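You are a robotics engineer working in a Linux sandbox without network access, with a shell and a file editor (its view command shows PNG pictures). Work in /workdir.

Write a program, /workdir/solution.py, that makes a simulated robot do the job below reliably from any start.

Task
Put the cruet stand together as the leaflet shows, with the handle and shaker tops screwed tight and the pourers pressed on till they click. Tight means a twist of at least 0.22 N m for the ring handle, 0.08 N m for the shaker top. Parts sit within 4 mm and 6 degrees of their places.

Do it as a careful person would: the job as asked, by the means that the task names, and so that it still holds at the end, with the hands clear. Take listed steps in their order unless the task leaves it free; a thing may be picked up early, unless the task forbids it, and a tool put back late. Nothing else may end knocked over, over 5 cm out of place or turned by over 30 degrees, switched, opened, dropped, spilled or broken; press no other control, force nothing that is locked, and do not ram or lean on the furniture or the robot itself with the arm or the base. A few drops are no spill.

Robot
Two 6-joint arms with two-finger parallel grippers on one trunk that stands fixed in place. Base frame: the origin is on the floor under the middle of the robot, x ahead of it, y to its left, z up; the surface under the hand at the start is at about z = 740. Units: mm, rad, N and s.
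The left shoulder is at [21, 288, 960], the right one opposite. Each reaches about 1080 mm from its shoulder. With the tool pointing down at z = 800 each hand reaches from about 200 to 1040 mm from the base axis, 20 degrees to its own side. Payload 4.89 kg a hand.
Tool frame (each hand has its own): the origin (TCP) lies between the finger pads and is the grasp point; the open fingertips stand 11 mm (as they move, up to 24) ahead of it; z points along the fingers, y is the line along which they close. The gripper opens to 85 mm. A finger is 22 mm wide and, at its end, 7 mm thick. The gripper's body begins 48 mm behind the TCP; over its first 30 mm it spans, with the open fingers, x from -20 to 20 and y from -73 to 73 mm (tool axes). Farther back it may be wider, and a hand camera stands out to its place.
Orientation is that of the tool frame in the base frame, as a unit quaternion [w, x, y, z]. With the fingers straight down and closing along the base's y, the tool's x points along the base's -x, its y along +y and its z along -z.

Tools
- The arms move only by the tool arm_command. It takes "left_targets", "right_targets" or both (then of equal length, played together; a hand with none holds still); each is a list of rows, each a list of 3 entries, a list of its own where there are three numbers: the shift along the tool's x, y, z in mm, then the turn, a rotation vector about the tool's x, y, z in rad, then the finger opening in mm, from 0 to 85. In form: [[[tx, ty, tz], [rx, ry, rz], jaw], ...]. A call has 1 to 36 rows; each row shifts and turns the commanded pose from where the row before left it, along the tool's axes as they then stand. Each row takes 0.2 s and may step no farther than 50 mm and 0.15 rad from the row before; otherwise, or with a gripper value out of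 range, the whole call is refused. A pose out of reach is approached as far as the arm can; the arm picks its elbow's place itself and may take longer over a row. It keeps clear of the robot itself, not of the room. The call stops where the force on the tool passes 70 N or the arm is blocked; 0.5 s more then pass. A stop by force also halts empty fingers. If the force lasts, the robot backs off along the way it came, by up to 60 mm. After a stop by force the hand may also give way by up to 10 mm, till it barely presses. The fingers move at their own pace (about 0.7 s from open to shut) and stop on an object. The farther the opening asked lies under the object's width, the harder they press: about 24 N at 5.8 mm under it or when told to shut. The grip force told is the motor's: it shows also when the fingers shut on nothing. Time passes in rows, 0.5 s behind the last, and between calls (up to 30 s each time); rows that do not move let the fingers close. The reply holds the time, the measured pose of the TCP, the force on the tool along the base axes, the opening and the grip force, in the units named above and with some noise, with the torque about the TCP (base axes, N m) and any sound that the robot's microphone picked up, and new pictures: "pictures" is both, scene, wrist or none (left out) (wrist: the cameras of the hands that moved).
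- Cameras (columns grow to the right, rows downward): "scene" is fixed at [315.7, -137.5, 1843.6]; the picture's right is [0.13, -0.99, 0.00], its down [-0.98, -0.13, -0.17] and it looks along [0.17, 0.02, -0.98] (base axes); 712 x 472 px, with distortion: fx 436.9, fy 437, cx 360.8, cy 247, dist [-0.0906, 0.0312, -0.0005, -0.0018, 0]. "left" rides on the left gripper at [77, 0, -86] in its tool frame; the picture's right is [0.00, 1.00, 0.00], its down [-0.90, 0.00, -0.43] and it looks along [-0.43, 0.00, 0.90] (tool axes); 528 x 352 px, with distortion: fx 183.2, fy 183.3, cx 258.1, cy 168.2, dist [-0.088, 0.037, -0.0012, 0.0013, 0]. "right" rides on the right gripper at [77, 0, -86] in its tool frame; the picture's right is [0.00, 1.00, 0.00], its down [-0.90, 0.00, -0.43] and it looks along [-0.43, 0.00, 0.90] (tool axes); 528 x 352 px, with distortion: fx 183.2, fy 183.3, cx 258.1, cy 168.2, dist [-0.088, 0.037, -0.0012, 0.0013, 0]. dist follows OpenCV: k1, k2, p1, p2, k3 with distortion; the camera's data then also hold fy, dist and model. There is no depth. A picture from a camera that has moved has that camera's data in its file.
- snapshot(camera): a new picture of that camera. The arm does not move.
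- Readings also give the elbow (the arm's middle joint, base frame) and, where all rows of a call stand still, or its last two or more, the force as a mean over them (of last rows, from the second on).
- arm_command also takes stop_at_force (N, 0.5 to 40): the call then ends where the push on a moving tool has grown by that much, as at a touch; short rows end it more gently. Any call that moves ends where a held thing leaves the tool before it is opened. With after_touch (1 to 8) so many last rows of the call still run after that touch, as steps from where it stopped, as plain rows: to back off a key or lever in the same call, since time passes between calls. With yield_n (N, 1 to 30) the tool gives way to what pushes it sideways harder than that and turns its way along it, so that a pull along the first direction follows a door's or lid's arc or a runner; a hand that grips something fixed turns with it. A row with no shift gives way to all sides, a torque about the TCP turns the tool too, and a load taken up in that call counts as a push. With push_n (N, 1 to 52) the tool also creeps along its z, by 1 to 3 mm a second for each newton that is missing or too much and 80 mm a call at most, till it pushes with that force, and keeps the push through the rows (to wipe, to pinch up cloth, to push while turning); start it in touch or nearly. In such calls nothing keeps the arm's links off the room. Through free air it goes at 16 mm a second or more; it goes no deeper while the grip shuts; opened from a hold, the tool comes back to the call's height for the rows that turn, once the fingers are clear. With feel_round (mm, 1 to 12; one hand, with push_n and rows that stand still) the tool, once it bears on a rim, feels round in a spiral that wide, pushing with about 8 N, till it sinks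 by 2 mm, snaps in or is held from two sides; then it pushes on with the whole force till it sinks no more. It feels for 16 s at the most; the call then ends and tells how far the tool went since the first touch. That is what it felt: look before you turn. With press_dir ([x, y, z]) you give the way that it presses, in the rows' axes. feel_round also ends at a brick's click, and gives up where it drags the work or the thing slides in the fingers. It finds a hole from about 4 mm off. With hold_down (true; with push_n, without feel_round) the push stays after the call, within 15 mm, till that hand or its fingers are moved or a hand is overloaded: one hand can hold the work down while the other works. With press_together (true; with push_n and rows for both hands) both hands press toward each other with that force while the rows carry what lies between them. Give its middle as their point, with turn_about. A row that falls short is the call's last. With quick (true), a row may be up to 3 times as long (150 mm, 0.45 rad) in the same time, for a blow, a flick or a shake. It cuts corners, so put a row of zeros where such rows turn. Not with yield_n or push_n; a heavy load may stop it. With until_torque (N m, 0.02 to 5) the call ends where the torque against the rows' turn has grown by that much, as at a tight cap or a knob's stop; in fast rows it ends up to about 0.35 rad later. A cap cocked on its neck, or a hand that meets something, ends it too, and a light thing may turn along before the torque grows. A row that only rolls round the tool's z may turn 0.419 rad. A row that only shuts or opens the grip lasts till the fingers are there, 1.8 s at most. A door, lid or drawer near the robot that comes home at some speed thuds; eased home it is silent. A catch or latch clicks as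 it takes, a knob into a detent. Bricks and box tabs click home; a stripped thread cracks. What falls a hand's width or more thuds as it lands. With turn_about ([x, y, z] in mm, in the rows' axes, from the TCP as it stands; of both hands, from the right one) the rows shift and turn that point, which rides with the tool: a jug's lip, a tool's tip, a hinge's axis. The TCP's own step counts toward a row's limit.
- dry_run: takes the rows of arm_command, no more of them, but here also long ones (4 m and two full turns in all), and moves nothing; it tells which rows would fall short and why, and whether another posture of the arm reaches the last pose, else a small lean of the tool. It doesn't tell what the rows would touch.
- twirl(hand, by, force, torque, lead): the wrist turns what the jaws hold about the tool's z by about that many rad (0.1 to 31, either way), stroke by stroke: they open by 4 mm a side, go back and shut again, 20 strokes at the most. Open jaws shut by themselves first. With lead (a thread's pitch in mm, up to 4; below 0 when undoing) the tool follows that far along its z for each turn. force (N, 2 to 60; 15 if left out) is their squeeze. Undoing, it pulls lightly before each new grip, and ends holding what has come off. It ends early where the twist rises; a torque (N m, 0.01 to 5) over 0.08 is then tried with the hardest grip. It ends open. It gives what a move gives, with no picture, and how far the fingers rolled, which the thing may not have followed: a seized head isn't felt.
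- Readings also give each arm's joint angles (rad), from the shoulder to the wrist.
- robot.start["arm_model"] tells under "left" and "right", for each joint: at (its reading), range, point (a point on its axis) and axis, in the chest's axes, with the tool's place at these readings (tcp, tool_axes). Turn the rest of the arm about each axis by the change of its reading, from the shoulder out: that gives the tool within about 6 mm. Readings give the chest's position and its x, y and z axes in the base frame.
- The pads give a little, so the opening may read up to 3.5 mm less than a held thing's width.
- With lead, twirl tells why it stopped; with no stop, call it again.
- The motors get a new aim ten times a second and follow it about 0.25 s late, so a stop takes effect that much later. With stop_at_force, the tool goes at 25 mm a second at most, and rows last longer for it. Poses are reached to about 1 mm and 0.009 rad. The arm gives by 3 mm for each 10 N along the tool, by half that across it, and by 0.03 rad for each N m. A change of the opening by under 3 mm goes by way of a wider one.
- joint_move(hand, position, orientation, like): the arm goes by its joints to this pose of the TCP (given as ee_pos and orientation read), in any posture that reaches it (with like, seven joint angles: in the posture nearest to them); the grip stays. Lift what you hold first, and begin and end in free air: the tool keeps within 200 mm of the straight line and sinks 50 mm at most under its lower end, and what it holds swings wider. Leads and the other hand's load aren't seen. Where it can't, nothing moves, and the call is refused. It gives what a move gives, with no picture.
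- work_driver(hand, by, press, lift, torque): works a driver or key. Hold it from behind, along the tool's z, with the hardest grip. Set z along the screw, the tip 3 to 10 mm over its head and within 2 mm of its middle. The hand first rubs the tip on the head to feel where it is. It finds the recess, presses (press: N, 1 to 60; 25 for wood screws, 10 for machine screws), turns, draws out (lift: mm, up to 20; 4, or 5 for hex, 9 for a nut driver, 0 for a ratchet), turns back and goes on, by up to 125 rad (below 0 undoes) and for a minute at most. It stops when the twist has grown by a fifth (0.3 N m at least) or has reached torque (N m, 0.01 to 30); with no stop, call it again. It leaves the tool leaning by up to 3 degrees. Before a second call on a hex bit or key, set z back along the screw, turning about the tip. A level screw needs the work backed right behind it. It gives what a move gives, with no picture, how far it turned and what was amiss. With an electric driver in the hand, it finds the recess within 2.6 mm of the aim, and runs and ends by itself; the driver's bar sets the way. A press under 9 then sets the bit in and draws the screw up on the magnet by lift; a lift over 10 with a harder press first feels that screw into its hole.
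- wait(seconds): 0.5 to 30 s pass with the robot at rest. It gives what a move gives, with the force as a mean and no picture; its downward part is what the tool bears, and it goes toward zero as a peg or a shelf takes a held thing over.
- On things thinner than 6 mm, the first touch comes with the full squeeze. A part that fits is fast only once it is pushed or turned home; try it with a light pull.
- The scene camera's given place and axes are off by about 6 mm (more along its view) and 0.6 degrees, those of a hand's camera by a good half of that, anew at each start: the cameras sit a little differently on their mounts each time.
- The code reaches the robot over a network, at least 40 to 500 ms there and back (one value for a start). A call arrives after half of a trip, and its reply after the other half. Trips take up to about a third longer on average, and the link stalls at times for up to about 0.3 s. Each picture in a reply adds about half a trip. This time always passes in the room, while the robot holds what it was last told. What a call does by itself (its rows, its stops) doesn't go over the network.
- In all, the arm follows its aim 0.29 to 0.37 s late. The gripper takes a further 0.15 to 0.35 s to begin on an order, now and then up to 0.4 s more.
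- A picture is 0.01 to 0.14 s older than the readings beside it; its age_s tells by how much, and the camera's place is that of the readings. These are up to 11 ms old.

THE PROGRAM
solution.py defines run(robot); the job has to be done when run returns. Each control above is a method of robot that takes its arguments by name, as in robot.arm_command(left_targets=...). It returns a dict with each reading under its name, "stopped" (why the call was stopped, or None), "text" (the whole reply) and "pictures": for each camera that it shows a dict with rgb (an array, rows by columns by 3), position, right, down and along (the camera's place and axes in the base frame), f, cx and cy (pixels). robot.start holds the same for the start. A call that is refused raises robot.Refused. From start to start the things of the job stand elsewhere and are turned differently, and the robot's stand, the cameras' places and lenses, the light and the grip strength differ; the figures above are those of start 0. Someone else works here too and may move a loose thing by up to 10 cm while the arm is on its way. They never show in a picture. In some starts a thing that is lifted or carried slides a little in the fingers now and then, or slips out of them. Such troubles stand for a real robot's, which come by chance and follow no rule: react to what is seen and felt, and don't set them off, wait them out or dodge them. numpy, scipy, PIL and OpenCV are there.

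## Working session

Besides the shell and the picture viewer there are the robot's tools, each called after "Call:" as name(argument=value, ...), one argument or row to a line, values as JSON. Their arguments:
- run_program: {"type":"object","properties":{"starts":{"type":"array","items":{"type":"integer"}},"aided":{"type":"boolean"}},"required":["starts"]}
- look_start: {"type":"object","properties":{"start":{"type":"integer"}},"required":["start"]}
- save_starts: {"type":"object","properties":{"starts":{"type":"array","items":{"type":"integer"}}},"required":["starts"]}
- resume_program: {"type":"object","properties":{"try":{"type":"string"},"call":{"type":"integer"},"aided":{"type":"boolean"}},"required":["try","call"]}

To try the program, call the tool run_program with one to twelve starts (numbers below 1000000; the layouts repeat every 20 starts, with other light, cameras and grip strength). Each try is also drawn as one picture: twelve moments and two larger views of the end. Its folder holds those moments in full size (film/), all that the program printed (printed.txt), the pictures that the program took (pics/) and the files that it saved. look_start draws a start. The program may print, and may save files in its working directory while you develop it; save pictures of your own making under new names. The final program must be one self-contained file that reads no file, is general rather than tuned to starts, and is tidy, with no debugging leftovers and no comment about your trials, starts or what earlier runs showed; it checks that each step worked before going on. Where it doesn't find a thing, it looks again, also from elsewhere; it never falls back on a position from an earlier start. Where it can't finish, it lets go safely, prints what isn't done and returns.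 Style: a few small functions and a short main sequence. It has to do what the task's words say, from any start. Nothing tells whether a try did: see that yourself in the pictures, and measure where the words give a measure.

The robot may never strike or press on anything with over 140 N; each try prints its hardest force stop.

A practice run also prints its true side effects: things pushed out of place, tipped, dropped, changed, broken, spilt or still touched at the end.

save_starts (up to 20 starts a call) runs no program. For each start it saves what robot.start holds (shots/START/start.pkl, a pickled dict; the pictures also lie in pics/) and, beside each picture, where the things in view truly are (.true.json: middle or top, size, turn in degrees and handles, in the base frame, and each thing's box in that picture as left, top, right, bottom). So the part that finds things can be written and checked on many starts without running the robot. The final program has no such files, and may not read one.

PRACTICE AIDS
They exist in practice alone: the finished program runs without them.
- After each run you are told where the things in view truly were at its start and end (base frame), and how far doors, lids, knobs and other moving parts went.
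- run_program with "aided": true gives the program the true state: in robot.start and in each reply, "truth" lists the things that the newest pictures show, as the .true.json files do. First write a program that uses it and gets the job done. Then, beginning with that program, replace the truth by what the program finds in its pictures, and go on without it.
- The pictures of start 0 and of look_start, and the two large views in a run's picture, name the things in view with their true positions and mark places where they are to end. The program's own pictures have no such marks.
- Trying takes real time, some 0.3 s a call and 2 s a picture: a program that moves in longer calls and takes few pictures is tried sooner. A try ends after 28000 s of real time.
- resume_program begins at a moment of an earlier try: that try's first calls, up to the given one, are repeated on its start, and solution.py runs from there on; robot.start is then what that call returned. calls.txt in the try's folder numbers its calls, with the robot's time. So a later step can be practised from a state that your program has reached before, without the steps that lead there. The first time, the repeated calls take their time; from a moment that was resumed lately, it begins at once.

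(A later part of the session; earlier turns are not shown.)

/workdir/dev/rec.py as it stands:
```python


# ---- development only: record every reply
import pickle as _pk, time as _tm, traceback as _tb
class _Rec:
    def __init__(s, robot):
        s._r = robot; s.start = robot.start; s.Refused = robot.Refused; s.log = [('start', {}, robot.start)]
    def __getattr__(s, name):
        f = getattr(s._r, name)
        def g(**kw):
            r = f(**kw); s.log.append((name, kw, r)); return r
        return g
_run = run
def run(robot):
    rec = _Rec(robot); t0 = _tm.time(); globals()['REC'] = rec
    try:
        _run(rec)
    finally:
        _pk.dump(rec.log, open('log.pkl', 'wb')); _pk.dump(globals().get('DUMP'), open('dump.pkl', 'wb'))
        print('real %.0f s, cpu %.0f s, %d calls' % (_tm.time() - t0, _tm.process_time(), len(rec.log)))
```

```bash
cd /workdir; ls; wc -l src/*.py dev/*; cat mk.sh; cat src/10_head.py src/20_shapes.py src/25_arm.py
```

```text
__pycache__
dev
mk.sh
pics
runs
shots
solution.py
src
start0
tmp
    88 src/10_head.py
   226 src/20_shapes.py
    53 src/25_arm.py
   155 src/30_views.py
   112 src/40_calib.py
    93 src/45_find.py
   141 src/50_plan.py
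   113 src/60_hand.py
   265 src/70_room.py
   329 src/80_job.py
    50 dev/cal0.py
    24 dev/ex1.py
    10 dev/ex10.py
    19 dev/ex11.py
    13 dev/ex12.py
    37 dev/ex2.py
    10 dev/ex3.py
    25 dev/ex4.py
    13 dev/ex5.py
    33 dev/ex6.py
    16 dev/ex7.py
    29 dev/ex8.py
    12 dev/ex9.py
    42 dev/exlib.py
    26 dev/geo.py
    62 dev/hand0.py
    20 dev/rec.py
     9 dev/sheet.py
    45 dev/tools.py
  2070 total
#!/bin/bash
# mk.sh file...: solution.py from the sources plus dev files
cat src/*.py "$@" dev/rec.py > solution.py; python3 -m py_compile solution.py
"""Puts the cruet stand together as its leaflet shows.

The hand cameras are calibrated on the leaflet, the parts are found by fitting their outlines to several
pictures, and each part is then picked, checked in the hand, lowered by feel, fastened and checked in its place.
Lengths are in mm, angles in rad, forces in N; a pose is a 4 x 4 matrix.
"""
from contextlib import suppress
from dataclasses import dataclass
from functools import lru_cache
from itertools import combinations, islice, product

import cv2
import numpy as np
from scipy.optimize import least_squares
from scipy.spatial.transform import Rotation

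TABLE = 740.0
MAT = 9.0
X, Y, Z = np.eye(3)
DEG = np.pi / 180


class Trouble(Exception):
    """A step did not go as planned."""


# ---------------------------------------------------------------------------------------------- poses

def turn(vector):
    return Rotation.from_rotvec(vector).as_matrix()


def turn_vector(axes):
    return Rotation.from_matrix(axes).as_rotvec()


def pose(place=(0, 0, 0), axes=np.eye(3)):
    T = np.eye(4)
    T[:3, :3], T[:3, 3] = axes, place
    return T


def spin(angle):
    return pose(axes=turn(Z * angle))


def shifted(T, by):
    return pose(T[:3, 3] + by, T[:3, :3])


def apply(T, points):
    return (np.reshape(points, (-1, 3)) @ T[:3, :3].T + T[:3, 3]).reshape(np.shape(points))


def inverse(T):
    return pose(-T[:3, 3] @ T[:3, :3], T[:3, :3].T)


def length(v):
    return np.sqrt(np.einsum("...i,...i", v, v))


def unit(v):
    return v / np.maximum(length(v), 1e-9)[..., None]


def wrap(angle):
    return (angle + np.pi) % (2 * np.pi) - np.pi


def swing(a, b):
    """The turn vector of the least turn that takes direction a to direction b."""
    across = np.cross(a, b)
    return unit(across) * np.arctan2(length(across), a @ b)


def lean_of(T):
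    return length(swing(Z, T[:3, 2]))




def upright(T, about):
    return pose(apply(T, about), turn(swing(T[:3, 2], Z)) @ T[:3, :3]) @ pose(-about)


def angle_between(A, B):
    return length(turn_vector(A[:3, :3].T @ B[:3, :3]))
# --------------------------------------------------------------------------------------------- shapes

class Lathe:
    """A solid of revolution, given by its section as (radius, height) corners, counter-clockwise."""
    CELL = 0.25

    def __init__(self, section, place=(0, 0, 0), axes=np.eye(3)):
        self.T = pose(place, axes)
        a = np.array(section, float)
        side = np.roll(a, -1, 0) - a
        normal = unit(side[:, ::-1] * [1, -1])
        real = a[:, 0] + a[:, 0] + side[:, 0] > 0
        self.low, self.high = np.array([0, a[:, 1].min() - 8]), a.max(0) + 8
        cells = np.stack(np.meshgrid(*map(np.arange, self.low, self.high + 1, [self.CELL] * 2), indexing="ij"), -1)
        to = cells[:, :, None] - a[real]
        along = np.clip((to * side[real]).sum(-1) / length(side[real]) ** 2, 0, 1)
        inside = cv2.fillPoly(np.zeros(cells.shape[:2], np.uint8),
                              [np.int32((a - self.low)[:, ::-1] / self.CELL)], 1)
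        self.field = length(to - along[..., None] * side[real]).min(-1) * (1 - 2.0 * inside)
        self.flanks = np.array([[*(a[i] + side[i] * (k + 0.5) / n), *normal[i]] for i in np.flatnonzero(real)
                                for n in [int(length(side[i]) / 3) + 1] for k in range(n) if abs(normal[i, 0]) > 0.05])
        corners = []
        for (r, z), before, after in zip(a, np.roll(normal, 1, 0), normal):
            t = np.linspace(0, 2 * np.pi, max(14, int(r * 1.8)), endpoint=False) + z
            out = np.c_[np.cos(t), np.sin(t), 0 * t]
            if r > 0:
                corners.append([out * r + Z * z, np.cross(Z, out)] + [out * n[0] + Z * n[1] for n in (before, after)])
        self.corners = [np.concatenate(c) for c in zip(*corners)]

    def distance(self, points):
        r, z = np.sqrt(points[..., 0] ** 2 + points[..., 1] ** 2), points[..., 2]
        near_r, near_z = np.minimum(r, self.high[0]), np.minimum(np.maximum(z, self.low[1]), self.high[1])
        near = self.field[np.int32(near_r / self.CELL + 0.5), np.int32((near_z - self.low[1]) / self.CELL + 0.5)]
        beyond = np.sqrt((r - near_r) ** 2 + (z - near_z) ** 2)
        return np.where(beyond > 0, np.sqrt((near - 8) ** 2 + (beyond + 8) ** 2), near)

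    def grazing(self, eye):
        """Points where the eye's rays graze the flanks, and the normals there."""
        r, z, nr, nz = self.flanks.T
        cosine = (r - nz * (eye[2] - z) / nr) / max(np.hypot(*eye[:2]), 1e-6)
        r, z, nr, nz, cosine = (np.tile(v[abs(cosine) < 0.98], 2) for v in (r, z, nr, nz, cosine))
        t = np.arctan2(eye[1], eye[0]) + np.arccos(cosine) * np.repeat([1, -1], len(r) // 2)
        return np.c_[r * np.cos(t), r * np.sin(t), z], np.c_[nr * np.cos(t), nr * np.sin(t), nz]


class Slab:
    """A plate with rounded corners, about the middle of its underside."""

    def __init__(self, size, rounding=0.5, place=(0, 0, 0), axes=np.eye(3)):
        self.T = pose(place, axes)
        self.core, self.rounding, self.height = np.array(size[:2]) / 2 - rounding, rounding, size[2]
        rim, out = [], []
        for quarter in range(4):
            t = (quarter + np.linspace(0, 1, int(rounding / 2) + 2)) * np.pi / 2
            a, b = (self.core * np.sign([np.cos(u), np.sin(u)]) for u in t.mean() + [0, np.pi / 2])
            n = int(length(b - a) / 4) + 2
            normals = np.c_[np.cos(t), np.sin(t)][list(range(1, len(t) - 1)) + [-1] * n]
            rim += list(np.vstack([np.tile(a, (len(t) - 2, 1)), np.linspace(a, b, n)]) + rounding * normals)
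            out += list(normals)
        rim, out = np.pad(rim, ((0, 0), (0, 1))), np.pad(out, ((0, 0), (0, 1)))
        up = np.tile(Z, (len(rim), 1))
        self.corners = [np.vstack(pair) for pair in
                        ((rim, rim + Z * self.height), [np.cross(Z, out)] * 2, (-up, out), (out, up))]

    def distance(self, points):
        def box(a, b):
            return np.sqrt(np.maximum(a, 0) ** 2 + np.maximum(b, 0) ** 2) + np.minimum(np.maximum(a, b), 0)

        side = box(abs(points[..., 0]) - self.core[0], abs(points[..., 1]) - self.core[1]) - self.rounding
        return box(side, abs(points[..., 2] - self.height / 2) - self.height / 2)

    def grazing(self, eye):
        return np.zeros((0, 3)), np.zeros((0, 3))


class Shape:
    """A union of solids, with the headings and leans (degrees) to try it in and how sharp its edges look."""

    def __init__(self, *solids, headings=(0,), falls=(), sharpness=0.6):
        self.solids, self.headings, self.falls, self.sharpness = solids, headings, falls, sharpness
        self.points = np.vstack([apply(s.T, s.corners[0]) for s in solids])
        self.middle = (self.points.min(0) + self.points.max(0)) / 2
        self.half = self.points.max(0) - self.middle
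        self.reach = length(self.points - self.middle).max()
        self.height, self.girth = self.points[:, 2].max(), length(self.points[:, :2]).max()

    def distance(self, points):
        return np.min([s.distance(apply(inverse(s.T), points)) for s in self.solids], 0)

    def edges(self, eye):
        """Points on the edges that face the eye, and the outward direction across each edge as it is seen."""
        points, normals = [], []
        for solid in self.solids:
            local = apply(inverse(solid.T), eye)
            p, tangent, before, after = solid.corners
            facing = np.array([((local - p) * n).sum(1) > 0 for n in (before, after)])
            sharp = (before * after).sum(1) < 0.7
            convex = (np.cross(before, after) * tangent).sum(1) < 0
            keep = np.where(facing[0] == facing[1], facing[0] & sharp, convex)
            across = unit(np.cross(tangent, local - p))
            across *= np.where((across * (before + after)).sum(1) < 0, -1, 1)[:, None]
            graze, normal = solid.grazing(local)
            points.append(apply(solid.T, np.vstack([p[keep], graze])))
            normals.append(np.vstack([across[keep], normal]) @ solid.T[:3, :3].T)
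        return np.vstack(points), np.vstack(normals)


def tube(inner, outer, low, high, x=0.0, y=0.0):
    return Lathe([(inner, low), (outer, low), (outer, high), (inner, high)], (x, y, 0))


def torus(radius, thickness, place, axes=np.eye(3)):
    t = np.arange(10) * np.pi / 5
    return Lathe(np.c_[radius + thickness * np.cos(t), thickness * np.sin(t)], place, axes)


def cup(inner, outer, height):
    return Lathe([(0, 0), (outer, 0), (outer, height), (inner, height), (inner, 4), (0, 4)])


def post(x, y, thick, thin, height):
    return Lathe([(0, DECK), (thick, DECK), (thick, SHELF), (thin, SHELF), (thin, height), (0, height)], (x, y, 0))


# The stand, in the frame of its base: x along it, y toward the back, z up from the table.
DECK, SHELF = 20.0, 48.0
BAR_Y, BACK_Y, POT_Y, SHAKER_Y = -3.3, 24.3, -29.8, -26.0
POST_X, CRUET_X, SHAKER_X = 94.0, 52.0, 66.0

BASE = Shape(Slab((205.5, 125, DECK - 0.8), 20), post(0, BACK_Y, 6.5, 2.9, 153),
             *[post(s * POST_X, BAR_Y, 5, 2.5, 56.5) for s in (-1, 1)],
             *[torus(28.8, 1.3, (s * CRUET_X, BACK_Y, DECK + 0.8)) for s in (-1, 1)],
             headings=range(0, 360, 10))
GALLERY = Shape(Slab((176, 4, 8), place=(0, BAR_Y, 0)), Slab((4, 19, 8), place=(0, BAR_Y + 11, 0)),
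                tube(4.2, 8.5, 0, 10, 0, BACK_Y), tube(22.2, 25, 0, 8, 0, POT_Y),
                *[tube(*size, s * x, y) for s in (-1, 1) for size, x, y in (
                    ((3.7, 7, 0, 10), POST_X, BAR_Y), ((24.2, 27, 0, 8), CRUET_X, BACK_Y),
                    ((18.2, 21, 0, 8), SHAKER_X, SHAKER_Y))], headings=range(0, 360, 8), sharpness=0.53)
COASTER = Shape(tube(0, 26.5, 0, 9), falls=(15,), sharpness=0.53)
STEM = Shape(tube(3.7, 9, 0, 85), falls=(90,))
HANDLE = Shape(Lathe([(0, 0), (12, 0), (12, 11), (10, 15), (6, 18), (0, 19)]),
               torus(19, 3, (0, 0, 34), turn(X * np.pi / 2)), headings=range(0, 180, 20), falls=(102,), sharpness=0.5)
POT = Shape(cup(17.5, 21, 54), falls=(22, 90))
LINER = Shape(cup(13.5, 16.5, 64), falls=(22, 90))
LID = Shape(Lathe([(0, 0), (21, 0), (21, 12), (14, 15), (5, 16.5), (7, 24.5), (4, 28), (0, 28)]),
            falls=(20, 100, 135))
SHAKER = Shape(Lathe([(0, 0), (17, 0), (17, 62), (14.2, 62), (14.2, 70), (11, 70), (11, 4), (0, 4)]),
               falls=(22, 90))
TOP = Shape(Lathe([(0, 0), (17.5, 0), (17.5, 11), (13, 13.3), (7, 14.6), (0, 15)]), falls=(20, 90, 180), sharpness=0.5)
CRUET = Shape(Lathe([(0, 0), (23, 0), (23, 60), (22.3, 65), (20.5, 70), (18, 75), (14.8, 80), (12, 85), (12, 90),
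                     (9, 90), (9, 102), (6.5, 102), (6.5, 80), (0, 80)]), falls=(22, 90))
POURER = Shape(Lathe([(0, 0), (13.5, 0), (13.5, 14), (4, 17), (2.5, 40), (0, 40)]), falls=(20, 90, 112))
BOARD = Shape(Slab((280, 230, MAT), 15), headings=range(0, 180, 5), sharpness=0.72)


@dataclass(eq=False)
class Thing:
    """Something in the room, with its pose once that is known."""
    name: str
    shape: Shape
    colour: str = None
    T: np.ndarray = None

    @property
    def middle(self):
        return apply(self.T, self.shape.middle)

    @property
    def points(self):
        return apply(self.T, self.shape.points)

    @property
    def bounds(self):
        spread = abs(self.T[:3, :3]) @ self.shape.half
        return self.middle - spread, self.middle + spread

    def distance(self, points):
        return self.shape.distance(apply(inverse(self.T), points))


def clearance(things, points, limit=60.0):
    """How far each point is from the things, up to a limit."""
    free = np.zeros(points.shape[:-1]) + limit
    x, y, z = np.moveaxis(points, -1, 0)
    for thing in things:
        low, high = thing.bounds
        near = (z < high[2] + free) & (x > low[0] - free) & (x < high[0] + free) & (y > low[1] - free) \
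            & (y < high[1] + free) | (free < 0)
        if near.any():
            free[near] = np.minimum(free[near], thing.distance(points[near]))
    return free


# ---------------------------------------------------------------------------------- the hand and the arm

DOWN = np.diag([-1.0, 1.0, -1.0])


def tip_reach(opening):
    """How far the fingertips stand ahead of the tool's origin."""
    return np.interp(opening, [0, 18, 30, 44, 60, 85], [24.2, 24, 23.5, 22, 19, 11])


def beads(a, b, radius, widths=(0,)):
    """Rows of balls (x, y, z, radius) from a to b, side by side along x."""
    n = int(length(np.subtract(b, a)) / radius / 1.2) + 2
    return [[*(p + X * x), radius] for p in np.linspace(a, b, n) for x in widths]


@lru_cache(None)
def hand_balls(opening):
    """The gripper as balls in the tool frame, and the same for its camera and the box opposite that."""
    y, tip = opening / 2, tip_reach(opening)
    knee = (0, np.interp(opening, [0, 85], [55, 63]), np.interp(opening, [0, 85], [-64, -87]))
    finger = np.array(
        beads((0, y + 3.5, tip - 3), (0, y + 3.5, tip - 36), 3.6, (-8, -2.7, 2.7, 8))
        + beads((0, y + 8, tip - 14), (0, y + 10, tip - 38), 4.5, (-3.5, 3.5))
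        + beads((0, y + 7.5, tip - 45), (0, 13, -77), 6.5, (-13, 0, 13))
        + beads((0, y + 12, tip - 45), (0, y + 24, tip - 51), 7, (-7, 7))
        + beads((0, y + 24, tip - 51), knee, 7, (-7, 7)) + beads(knee, (0, 31, -83), 8, (-6, 6)))
    rim = [[28 * np.cos(t), 28 * np.sin(t), -110, 10.5] for t in np.arange(16) * np.pi / 8]
    palm = (beads((0, -14, -56), (0, 14, -56), 8, (-12, 0, 12)) + beads((0, -20, -72), (0, 20, -72), 14, (-7, 7))
            + beads((0, -26, -92), (0, 26, -92), 15, (-6, 6)) + rim + beads((0, 0, -135), (0, 0, -250), 40))
    box = beads((-43, -13, -88), (-43, 13, -88), 6.5, (-6.5, 6.5)) + beads((-43, -7, -104), (-43, 7, -104), 15)
    camera = [[83, 0, -100, 21]] + beads((68, 0, -108), (40, 0, -122), 8)
    return np.vstack([finger, finger * [1, -1, 1, 1], palm]), np.array(box + camera)


def shoulder(sign):
    return np.array([60, sign * 420, 960])


def wrist_axes(place, way, sign):
    """The axes of the elbow and of the middle wrist joint for a tool at a place that points a given way."""
    out = (place - 242 * way - shoulder(sign))[:2]
    heading = np.arctan2(out[1], out[0]) + sign * np.arcsin(134 / max(length(out), 134))
    left = np.array([-np.sin(heading), np.cos(heading), 0])
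    return left, unit(np.cross(way, left))


def aimed(place, way, roll, sign):
    """The pose of a tool whose last joint stands at a given roll."""
    axis = wrist_axes(place, way, sign)[1]
    return pose(place, np.c_[-axis, np.cross(axis, way), way]) @ spin(roll)


def roll_of(T, sign):
    axis = wrist_axes(T[:3, 3], T[:3, 2], sign)[1]
    return np.arctan2(axis @ T[:3, 1], -axis @ T[:3, 0])


def arm_balls(T, sign):
    """The wrist and forearm as balls for a pose of the tool, or None where that arm does not reach it."""
    left, axis = wrist_axes(T[:3, 3], T[:3, 2], sign)
    start, wrist = shoulder(sign), apply(T, -242 * Z)
    end = wrist - 100 * axis + sign * 134 * left
    reach = length(end - start)
    if length((wrist - start)[:2]) < 290 or not 250 < reach < 806 or abs(roll_of(T, sign)) > 2.82 \
            or abs(T[:3, 2] @ left) > 0.85 or T[2, 2] > -0.2:
        return None
    along = (reach ** 2 + 425 ** 2 - 392 ** 2) / (2 * reach)
    way = unit(end - start)
    elbow = start + along * way + np.sqrt(425 ** 2 - along ** 2) * np.cross(way, left)
    joints = [wrist, wrist - 50 * axis, wrist - 100 * axis, wrist - 100 * axis + sign * 67 * left]
    return np.c_[np.vstack([joints, np.linspace(end, elbow, 7)]), np.full(11, 58)]


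def path(A, B, sign, step):
    """Poses from A, not included, to B that a row can take and that keep the last joint within its range."""
    a, b = (np.r_[T[:3, 3], swing(-Z, T[:3, 2]), roll_of(T, sign)] for T in (A, B))
    count = int(length((b - a)[:3]) / step) + 1
    while True:
        poses = [aimed(v[:3], -turn(v[3:6])[:, 2], v[6], sign) for v in np.linspace(a, b, count + 1)]
        most = max(map(angle_between, poses, poses[1:]))
        if most < 0.145:
            return poses[1:]
        count = int(count * most / 0.14) + 1
        if count > 150:
            raise Trouble("the wrist cannot turn that way")
```

```bash
cd /workdir; cat src/50_plan.py src/60_hand.py
```

```text
# ----------------------------------------------------------------------------------------------- grips

@dataclass
class Grip:
    """A way to hold a part: the tool's pose in the part's frame, the width held, how much it is disliked,
    and in how many even turns about the part's axis it can be had."""
    T: np.ndarray
    width: float
    cost: float = 0.0
    spins: int = 24


def grip_at(frame, width, tilt, depth):
    """Holds the frame's origin this deep behind the fingertips, tilted about the line of closing."""
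    return frame @ pose(axes=turn(Y * tilt * DEG) @ DOWN) @ pose(Z * (depth - tip_reach(width)))


def band_grips(width, top, heights, tilts=(0, 12, 25, 45, 60, 72), spins=24):
    """Grips across a round band that ends at a height, with the lowest corner of the fingers at given heights."""
    grips = []
    for (rank, height), tilt in product(enumerate(heights), sorted({s * t for t in tilts for s in (-1, 1)})):
        cos, sin = np.cos(tilt * DEG), max(abs(np.sin(tilt * DEG)), 1e-6)
        for depth in (8, 4)[:1 + (abs(tilt) > 30)]:
            middle = height + depth * cos + 11 * sin
            held = min(top, middle + min(27 / cos, 11 / sin)) - middle + min(depth / cos, 11 / sin)
            if held > 4:
                cost = abs(tilt) / 50 + 5 / held + 0.1 * rank + 0.2 * (depth < 8)
                grips.append(Grip(grip_at(pose(Z * middle), width, tilt, depth), width, cost, spins))
    return grips


def gallery_grips():
    """One finger in the pot's ring and one in a cruet's, so that each bears on its ring with both edges."""
    grips = []
    for side, flip, tilt in product((-1, 1), (0, np.pi), (0, -6, 6, -12, 12, -16, 16)):
        along = unit(np.array([side * CRUET_X, BACK_Y - POT_Y, 0]))
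        frame = pose([0, POT_Y, 6.5] + 36.3 * along, np.c_[np.cross(along, Z), along, Z]) @ spin(flip)
        grips.append(Grip(grip_at(frame, 34, tilt, 3), 34, abs(tilt) / 50, 1))
    return grips


GRIPS = {
    COASTER: band_grips(53, 9, [3.2], (0, 8)), GALLERY: gallery_grips(), STEM: band_grips(18, 85, [62, 35]),
    HANDLE: band_grips(24, 11, [2], (0, 12, 25), 2) + [
        Grip(grip_at(pose(Z * 28) @ spin(np.pi / 2), 44, tilt, depth), 44, 2.5 - depth / 4, 2)
        for tilt in (-74, -66, 66, 74) for depth in (0.5, 1.5, 2.5, 3.5)],
    POT: band_grips(42, 54, [39, 15]), LINER: band_grips(33, 64, [52, 22]),
    LID: band_grips(14, 28, [18], (0, 12)) + band_grips(42, 12, [2], (12, 25, 45, 60, 72)),
    SHAKER: band_grips(34, 62, [42, 22]), TOP: band_grips(35, 11, [2]), CRUET: band_grips(46, 60, [42, 32]),
    POURER: band_grips(27, 14, [2])}


def least_gaps(things, balls):
    """For each thing, its least gap to any of the balls, up to 20."""
    points, radii = np.asfortranarray(balls[:, :3]), balls[:, 3].copy()
    low, high = (points - radii[:, None]).min(0) - 20, (points + radii[:, None]).max(0) + 20
    return np.array([(clearance([thing], points, radii + 20) - radii).min() for thing in things
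                     if (thing.bounds[0] < high).all() and (thing.bounds[1] > low).all()] + [20])


def placed_balls(T, opening, sign, rise=0.0):
    """The balls of hand and arm as the hand goes straight up from a pose, or None where that is out of reach."""
    arm = [arm_balls(shifted(T, Z * z), sign) for z in (0, rise)]
    if arm[0] is None or arm[1] is None:
        return None
    balls = np.vstack(hand_balls(round(opening)))
    balls = np.c_[apply(T, balls[:, :3]), balls[:, 3] + 2 * (balls[:, 3] > 6)]
    return np.vstack([balls + [0, 0, z, 0] for z in np.arange(0, rise + 60 if rise else 1, 14)] + arm)


def risk(T, opening, sign, things, rise=0.0):
    """How near hand and arm come to the things: infinite where they would touch one or do not reach."""
    balls = placed_balls(T, opening, sign, rise)
    if balls is None or (balls[:, 2] - balls[:, 3]).min() < TABLE:
        return np.inf
    gaps = least_gaps(things, balls)
    return np.inf if gaps.min() < 0.3 else np.exp(-gaps / 4).sum()


def rise_clear(part, T, hold):
    """How far a hand must go up from holding a part at a pose for its fingertips to be over the part."""
    return apply(T, part.shape.points)[:, 2].max() - apply(T @ hold, 24 * Z)[2] + 20


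@dataclass
class Plan:
    """Which hand takes a part, how, how far open, and how it turns the part about its axis in setting it down."""
    hand: object
    hold: np.ndarray
    width: float
    opening: float
    twist: float
    cost: float


def strain(T, sign):
    """A dislike for poses at the end of the arm's reach or of the wrist's roll."""
    return (length((apply(T, -242 * Z) - shoulder(sign))[:2]) / 900) ** 4 + 0.02 * roll_of(T, sign) ** 2


def best_pick(part, grip, sign, things):
    """The cost, the hold and the opening of the safest way to take a part with a grip."""
    options, ground = [(np.inf, None, None)], [thing for thing in things if thing.colour in ("wood", "slate")]
    for angle in np.linspace(0, 2 * np.pi, grip.spins, endpoint=False):
        hold = spin(angle) @ grip.T
        T = part.T @ hold
        if T[2, 2] < -0.45 and risk(T, grip.width, sign, ground) < np.inf:
            for spare in (16, 9):
                cost = risk(T, grip.width + spare, sign, things + [part], rise_clear(part, part.T, hold))
                options.append((cost + strain(T, sign), hold, grip.width + spare))
                if cost < 1.5:
                    break
    return min(options, key=lambda option: option[0])


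def best_twist(part, seat, hold, width, sign, things, drop, twists):
    """The cost and the turn about its axis of the safest way to lower a part by some way to a seat."""
    options = []
    for twist in twists:
        T = seat @ spin(twist) @ hold
        options.append((risk(T, width + 9, sign, things, drop) + strain(T, sign), twist))
    return min(options)


def plan_move(part, seat, hands, things, drop, straight=False, free=True):
    """The best plan to bring a part to a seat, or None. A straight hold has the tool along the part's axis;
    a part that is free may end at any heading."""
    best = Plan(None, None, 0, 0, 0, np.inf)
    twists = np.arange(24) * np.pi / 12 if free else [0]
    grips = [grip for grip in GRIPS[part.shape] if not straight or grip.T[2, 2] < -0.999]
    for grip, hand in product(sorted(grips, key=lambda grip: grip.cost), hands):
        cost = grip.cost + hand.shyness
        if cost + 0.8 < best.cost:
            picking, hold, opening = best_pick(part, grip, hand.sign, things)
            if cost + picking + 0.3 < best.cost:
                placing, twist = best_twist(part, seat, hold, grip.width, hand.sign, things, drop, twists)
                if cost + picking + placing < best.cost:
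                    best = Plan(hand, hold, grip.width, opening, twist, cost + picking + placing)
    return best if best.hand else None


# ----------------------------------------------------------------------------------------------- moving

CRUISE = 165
STILL = [0.0, 0.0, 0.0]


class Hand:
    """One arm with its gripper and camera."""

    def __init__(self, robot, side):
        self.robot, self.side, self.sign = robot, side, 1 if side == "left" else -1
        self.jaw, self.gain, self.shyness, self.heard = 85.0, 1.0, 0.0, ""
        self.part = self.plan = None
        self.take(robot.start)
        camera = robot.start["pictures"][side]
        self.mount = inverse(self.T) @ pose(camera["position"], np.c_[camera["right"], camera["down"], camera["along"]])

    def take(self, reply):
        w, *xyz = reply[self.side + "_orientation"]
        self.T = pose(reply[self.side + "_ee_pos"], Rotation.from_quat([*xyz, w]).as_matrix())
        self.opening, self.moment = reply[self.side + "_opening"], np.array(reply[self.side + "_moment"])
        self.force = np.array(reply.get(self.side + "_mean force", reply[self.side + "_force"]))
        self.picture = reply["pictures"].get(self.side)
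        self.heard += "".join(line for line in reply["text"].splitlines() if "heard" in line)

    @property
    def roll(self):
        return roll_of(self.T, self.sign)

    def holds(self):
        return self.part is not None and abs(self.opening - self.plan.width) < 5

    def send(self, rows, **options):
        """Plays rows of (shift, turn). Gives True where a limit that was asked for ended them."""
        for first in range(0, len(rows), 36):
            targets = [[list(shift), list(roll), self.jaw] for shift, roll in rows[first:first + 36]]
            reply = self.robot.arm_command(**{self.side + "_targets": targets}, **options)
            self.take(reply)
            why = reply["stopped"]
            if why and "asked" in why:
                return True
            if why and ("left the tool" not in why or self.part):
                raise Trouble(f"the {self.side} hand was stopped: {why}")
        return False

    def pause(self, rows=1, jaw=None, **options):
        self.jaw = self.jaw if jaw is None else float(jaw)
        return self.send([(STILL, STILL)] * rows, **options)

    def move(self, *goals, step=40, **options):
        poses = [self.T]
        for goal in goals:
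            poses += path(poses[-1], goal, self.sign, step) + [goal] * (len(goals) > 1)
        steps = [inverse(a) @ b for a, b in zip(poses, poses[1:])]
        return self.send([(D[:3, 3], turn_vector(D[:3, :3])) for D in steps], **options)

    def settle(self, goal, within=0.3):
        """Takes out what the arm missed a pose by."""
        for _ in range(4):
            miss = length((goal - self.T)[:3, 3])
            if miss < within and angle_between(self.T, goal) < within / 80:
                return
            if miss > 15:
                raise Trouble(f"the {self.side} hand does not reach its place")
            self.move(goal)

    def twist(self, angle, step, **options):
        count = int(angle / step) + 1
        return self.send([(STILL, Z * angle / count)] * count, **options)

    def view(self):
        self.pause(pictures="wrist")
        return View(self.picture, self.T, self.opening, self.mount, self.gain)

    def balls(self, T):
        """The balls of hand, arm and load at a pose, or None where it is out of reach."""
        balls = placed_balls(T, max(self.jaw, self.opening), self.sign)
        if balls is None or self.part is None:
            return balls
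        load = apply(T @ inverse(self.plan.hold), self.part.shape.points[::4])
        return np.vstack([balls, np.c_[load, np.full(len(load), 2)]])

    def lifted(self, T, height):
        """The pose over T with hand and load at a height, drawn toward the shoulder where it is out of reach."""
        low = np.vstack(hand_balls(round(self.opening)))[:, :3]
        if self.part:
            low = np.vstack([low, apply(inverse(self.plan.hold), self.part.shape.points)])
        T = shifted(T, Z * max(0, TABLE + height - apply(T, low)[:, 2].min()))
        inward = unit((shoulder(self.sign) - T[:3, 3]) * [1, 1, 0])
        for back in range(0, 150, 15):
            if arm_balls(shifted(T, inward * back), self.sign) is not None:
                return shifted(T, inward * back)
        return T

    def way_clear(self, A, B, things, margin):
        if length((A - B)[:2, 3]) < 3 and angle_between(A, B) < 0.03:
            return True
        balls = [self.balls(T) for T in path(A, B, self.sign, 25)]
        return all(b is not None for b in balls) and least_gaps(things, np.vstack(balls)).min() > margin

    def travel(self, goal, things, within=0.5):
        """Goes up, across and down to a pose, as low as is safe."""
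        for height, detour in product(range(CRUISE, 400, 35), (False, True)):
            a, b = self.lifted(self.T, height), self.lifted(goal, height)
            via = [self.lifted(aimed([560, (a[1, 3] + b[1, 3]) / 2, a[2, 3]], -Z, 0, self.sign), height)] * detour
            corners = [self.T, a, *via, b, goal]
            margins = [0] + [8] * (1 + detour) + [0]
            if all(self.way_clear(A, B, things, m) for A, B, m in zip(corners, corners[1:], margins)):
                self.move(*corners[1:])
                return self.settle(goal, within)
        raise Trouble(f"there is no free way for the {self.side} hand")
```

```bash
cd /workdir; cat src/70_room.py
```

```text
# --------------------------------------------------------------------------------------------- the room

@dataclass(eq=False)
class Part(Thing):
    """A part with its place in the stand, the height at which it first meets the stand when lowered,
    what guides it there, and how far it has then still to be screwed down."""
    place: tuple = (0, 0, 0)
    entry: float = 0.0
    guide: str = None
    thread: float = 0.0
    seated: bool = False


def leaflet_parts():
    """The parts in the order of the leaflet's steps."""
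    def part(name, shape, colour, *rest):
        return Part(name, shape, colour, None, *rest)

    return [
        part("left coaster", COASTER, "cork", (-CRUET_X, BACK_Y, DECK), 23),
        part("right coaster", COASTER, "cork", (CRUET_X, BACK_Y, DECK), 23),
        part("gallery", GALLERY, "steel", (0, 0, SHELF), 153),
        part("stem", STEM, "walnut", (0, BACK_Y, 58), 153),
        part("ring handle", HANDLE, "steel", (0, BACK_Y, 143), 153, None, 4),
        part("pot", POT, "yellow", (0, POT_Y, DECK), 56, "gallery"),
        part("liner", LINER, "blue", (0, POT_Y, 25), 74, "pot"),
        part("lid", LID, "yellow", (0, POT_Y, 81), 89, "liner"),
        part("salt shaker", SHAKER, "white", (-SHAKER_X, SHAKER_Y, DECK), 56, "gallery"),
        part("pepper shaker", SHAKER, "black", (SHAKER_X, SHAKER_Y, DECK), 56, "gallery"),
        part("salt top", TOP, "steel", (-SHAKER_X, SHAKER_Y, 82), 90, "salt shaker", 5),
        part("pepper top", TOP, "steel", (SHAKER_X, SHAKER_Y, 82), 90, "pepper shaker", 5),
        part("green cruet", CRUET, "green", (-CRUET_X, BACK_Y, 29), 56, "gallery"),
        part("red cruet", CRUET, "red", (CRUET_X, BACK_Y, 29), 56, "gallery"),
        part("green pourer", POURER, "green", (-CRUET_X, BACK_Y, 121), 131, "green cruet"),
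        part("red pourer", POURER, "red", (CRUET_X, BACK_Y, 121), 131, "red cruet")]


# First looks of each hand: x, distance from the middle toward its own side, turn outward and pitch in degrees.
SURVEY = [(460, 400, 0, -10), (460, 130, 0, -10), (620, 130, 20, -10), (620, 400, 0, -10), (780, 380, 40, 5),
          (780, 200, 0, 5), (740, 130, 70, 20), (740, 20, -40, 10), (720, 60, 0, 40)]
# Large and boldly coloured things are looked for first, so that their edges do not mislead later.
SEARCH_ORDER = [BASE, BOARD, GALLERY, CRUET, POT, LINER, SHAKER, LID, POURER, STEM, HANDLE, TOP, COASTER]
FOUND, STILL_THERE = 0.55, 0.4


class Room:
    """The hands, and what is known of the things."""

    def __init__(self, robot):
        self.hands = [Hand(robot, side) for side in ("left", "right")]
        self.base, self.boards = Thing("base", BASE, "marble"), [Thing("board", BOARD, "slate") for _ in range(2)]
        self.parts = {part.name: part for part in leaflet_parts()}
        self.leaflet, self.walls = Thing("leaflet", None), []
        self.area = np.array([[250.0, -570], [1000, 620]])
        self.active = self.measured_by = None

    def things(self, *but):
        but += tuple(hand.part for hand in self.hands)
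        return [thing for thing in (self.leaflet, *self.boards, self.base, *self.parts.values())
                if thing.T is not None and thing not in but]

    def obstacles(self, *but):
        return self.walls + self.things(*but)

    def loose(self, *but):
        return [thing for thing in self.things(*but) if isinstance(thing, Part) and not thing.seated]

    def seat(self, part):
        """Where a part is to end, centred on what guides it."""
        T = self.base.T @ pose(part.place)
        if part.guide:
            guide = self.parts[part.guide]
            T[:2, 3] = apply(guide.T, np.subtract(part.place, guide.place))[:2]
        return T

    def put(self, thing, T):
        """Notes a new pose; the seated parts go with the base."""
        for part in self.parts.values():
            if part.seated and thing is self.base:
                part.T = T @ inverse(thing.T) @ part.T
        thing.T = T

    def park(self, hand):
        y = np.clip(self.area[1, 1] - 230, 380, 520) if hand.sign > 0 else -480
        hand.travel(pose([420, y, 1090], DOWN), self.obstacles(), 10)

    def use(self, hand):
        """Gets the other hand out of the way."""
        if self.active not in (None, hand):
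            self.park(self.active)
        self.active = hand
        for each in self.hands:
            each.shyness = 0.2 * (each is not hand)

    def nearest_hand(self, point):
        return min(self.hands, key=lambda hand: length(point - shoulder(hand.sign)) + 300 * hand.shyness)

    def look(self, hand, point, roll, height=80, target=None):
        """A view of a point from as near as is safe, with about a given roll of the wrist."""
        self.use(hand)
        hand.jaw = hand.jaw if hand.part else 85.0
        inward, options = unit((shoulder(hand.sign) - point) * [1, 1, 0]), []
        for up, back, more in product(range(0, 240, 30), range(0, 200, 45), (0, -0.5, 0.5, -1, 1)):
            T = aimed(point + Z * (height + up) + inward * back, -Z, roll + more, hand.sign)
            x, y, z = apply(inverse(T), point) - hand.mount[:3, 3]
            if -0.1 * z < -x < z and abs(y) < z:
                sight = np.linspace(point, apply(T, hand.mount[:3, 3]), 50)
                hidden = target is not None and clearance(self.things(target), sight, 1.0).min() < 0
                options.append((up + 0.8 * back + 50 * abs(more) + 120 * hidden, T))
        for _, T in sorted(options, key=lambda option: option[0]):
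            balls = hand.balls(T)
            if balls is not None and least_gaps(self.obstacles(), balls).min() > 14:
                hand.travel(T, self.obstacles(), 10)
                return hand.view()
        raise Trouble("there is no place to look from")

    def first_looks(self, hand):
        """Flies a hand over its half of the table and calibrates its camera; gives the views and feature points."""
        self.use(hand)
        views = []
        for x, out, yaw, pitch in SURVEY:
            axes = turn(-Z * hand.sign * yaw * DEG) @ turn(-Y * pitch * DEG) @ DOWN
            hand.move(pose([x, 60 + hand.sign * out, 965], axes))
            views.append(hand.view())
        hand.move(pose([620, 60 + hand.sign * 150, 1010], DOWN))
        hand.mount, points = calibrate(views, hand.mount)
        hand.gain = colour_gain([View(view.picture, view.tool, view.opening, hand.mount) for view in views])
        return [View(view.picture, view.tool, view.opening, hand.mount, hand.gain) for view in views], points

    def survey(self):
        """Finds the table, the walls beside and behind it, the leaflet and all the things."""
        for hand in self.hands:
            hand.move(pose([420, hand.sign * 400, 1090], DOWN))
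        self.walls = [Thing("trunk", Shape(Slab((380, 380, 1600), 150)), T=np.eye(4))]
        views, points = zip(*map(self.first_looks, self.hands))
        self.map_out(sum(views, []), np.vstack(points))
        if self.missing():
            self.find(self.missing(), sum(views, []) + self.look_all_over(), self.area)
        if self.base.T is None:
            raise Trouble("the base is not to be seen")

    def map_out(self, views, points):
        self.leaflet, self.area = find_leaflet(points), find_table(views)
        middle, size = self.area.mean(0), self.area[1] - self.area[0]
        self.walls += [Thing("table", Shape(Slab((*size + 10, 40))), "wood", pose([*middle, TABLE - 40])),
                       Thing("wall", Shape(Slab((2000, 200, 2000))), T=pose([800, self.area[1, 1] + 108, 0])),
                       Thing("wall", Shape(Slab((200, 2000, 2000))), T=pose([self.area[1, 0] + 108, 0, 0]))]
        self.find(self.missing(), views, self.area)

    def missing(self):
        return [thing for thing in (self.base, *self.boards, *self.parts.values()) if thing.T is None]

    def look_all_over(self):
        low, high = self.area[0] + 170, self.area[1] - 170
        views = []
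        for row, y in enumerate(np.linspace(high[1], low[1], 4)):
            for x, roll in zip(np.linspace(low[0], high[0], 3)[::(-1) ** row], (1.2, 0, -1.2)):
                point = np.array([x, y, TABLE])
                with suppress(Trouble):
                    views.append(self.look(self.nearest_hand(point), point, roll, 230))
        return views

    def find(self, wanted, views, area, levels=(TABLE,)):
        """Searches the views for the wanted things; True where all were found. Others keep the pose they had."""
        area = np.clip(area, self.area[0] + 12, self.area[1] - 12)
        fields, lost = {view: view.field for view in views}, sorted(wanted, key=lambda t: SEARCH_ORDER.index(t.shape))
        explain(fields, self.things(*lost))
        for level, thing in product(levels, list(lost)):
            if thing in lost:
                worth, T = search(thing, views, self.things(*lost), fields, area, level)
                if worth > FOUND:
                    self.put(thing, self.rested(thing, T, nearest_views(views, apply(T, thing.shape.middle), 5)))
                    lost.remove(thing)
                    explain(fields, [thing])
        return not lost

    def find_again(self, thing):
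        """Looks for a thing round the place where it last was, and then all over the table."""
        if thing.T is not None:
            point = np.array([*thing.middle[:2], TABLE])
            hand = self.active if self.active.part else self.nearest_hand(point)
            views = [self.look(hand, point, roll, 200) for roll in (-2.1, 0, 2.1)]
            if self.review(views, point, 350, thing):
                return
        if not self.review(self.look_all_over(), np.array([*self.area.mean(0), TABLE]), 900, thing):
            raise Trouble(f"the {thing.name} is not to be found")

    def review(self, views, point, radius, wanted=None):
        """Checks the things round a point and searches for those that have moved; True where the wanted is found."""
        lost, before = [wanted] * (wanted is not None), wanted and wanted.T
        for thing in [self.base, *self.loose()]:
            near = nearest_views(views, thing.middle, 3)
            if thing is not wanted and near and length(thing.middle - point) < radius:
                worth, count = merit(thing, thing.T, near, self.things(thing))
                if count > 50 and worth < STILL_THERE and not self.confirm(thing, near):
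                    lost.append(thing)
        if self.base in lost:
            self.measured_by = None
        if lost:
            levels = (TABLE, TABLE + DECK, TABLE + SHELF)[:3 if wanted else 1]
            self.find(lost, views, point[:2] + np.array([[-1], [1]]) * (radius + 110), levels)
        return wanted is not None and wanted.T is not before

    def rested(self, thing, T, views):
        """Makes a fitted pose stand straight where it nearly does, and sets it on what lies just under it."""
        if lean_of(T) < (0.11 if thing.shape.girth < 50 else 0.03):
            T = fit(thing.shape, upright(T, thing.shape.middle), views, self.things(thing), (2, 2, 2, 0, 0, 0.02),
                    (1.3, 1, 0.7))
        ground = [other for other in self.obstacles(thing)
                  if other.colour == "wood" or other.shape is BOARD is not thing.shape]
        gap = clearance(ground, apply(T, thing.shape.points)).min()
        return shifted(T, -Z * gap) if abs(gap) < 4.5 else T

    def confirm(self, thing, views):
        """Fits a thing to fresh views; False where they, or the last of them, do not show it near its pose."""
        others = self.things(thing)
        T = fit(thing.shape, thing.T, views, others, (4, 4, 3, 0.1, 0.1, 0.05))
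        latest, count = merit(thing, T, views[-1:], others)
        if merit(thing, T, views, others)[0] < STILL_THERE or count > 40 and latest < 0.8 * STILL_THERE:
            return False
        self.put(thing, self.rested(thing, T, views))
        return True

    def measure_stand(self, hand, fresh=()):
        """Measures the stand and the seated parts from two sides; gives the fresh parts that are not in place."""
        for _ in range(3):
            views = [self.look(hand, apply(self.base.T, DECK * Z), roll, 140)
                     for roll in sorted((-1.5, 1.5), key=lambda roll: abs(roll - hand.roll))]
            if self.confirm(self.base, views):
                break
            self.find_again(self.base)
        else:
            raise Trouble("the base is not to be seen")
        self.measured_by, amiss = hand, []
        steady = (2, 2, 3, 0, 0, 0.01)
        seen = fit(BASE, self.base.T, views, self.things(self.base), steady, (1.3, 1))
        guides = [part.guide for part in self.parts.values() if not part.seated]
        for part in self.parts.values():
            if part in fresh or part.seated and part.name in guides:
                T = fit(part.shape, part.T, views, self.things(part), steady)
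                off = apply(inverse(seen), T[:3, 3]) - part.place
                if length(off) < 3.2 and merit(part, T, views, self.things(part))[0] > 0.8 * STILL_THERE:
                    part.T = pose([*T[:2, 3], part.T[2, 3]], T[:3, :3])
                elif part in fresh:
                    amiss.append(part)
        return amiss

    def free_spots(self, part):
        """Flat, free places to stand a part on, the handiest first and well apart."""
        grid = floor_grid(self.area[0] + 110, self.area[1] - 110, 20, TABLE).reshape(-1, 3)
        t = np.arange(16) * np.pi / 8
        rim = grid[:, None] + np.c_[np.cos(t), np.sin(t), 0 * t] * (part.shape.girth + 12) + 4 * Z
        on = clearance([board for board in self.boards if board.T is not None], rim) < 0
        grid[on.all(1), 2] += MAT
        others = [thing for thing in self.things(part) if thing.shape is not BOARD]
        room = clearance(others, grid + 10 * Z, 200.0) - part.shape.girth
        cost = 0.3 * length(grid - part.middle) + length(grid - [560, self.base.T[1, 3], TABLE]) \
            - 4 * np.minimum(room, 90)
        cost[(on.any(1) & ~on.all(1)) | (room < 30)] = np.inf
        while np.isfinite(cost.min()):
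            spot = grid[cost.argmin()]
            cost[length(grid - spot) < 110] = np.inf
            yield pose(spot)
```

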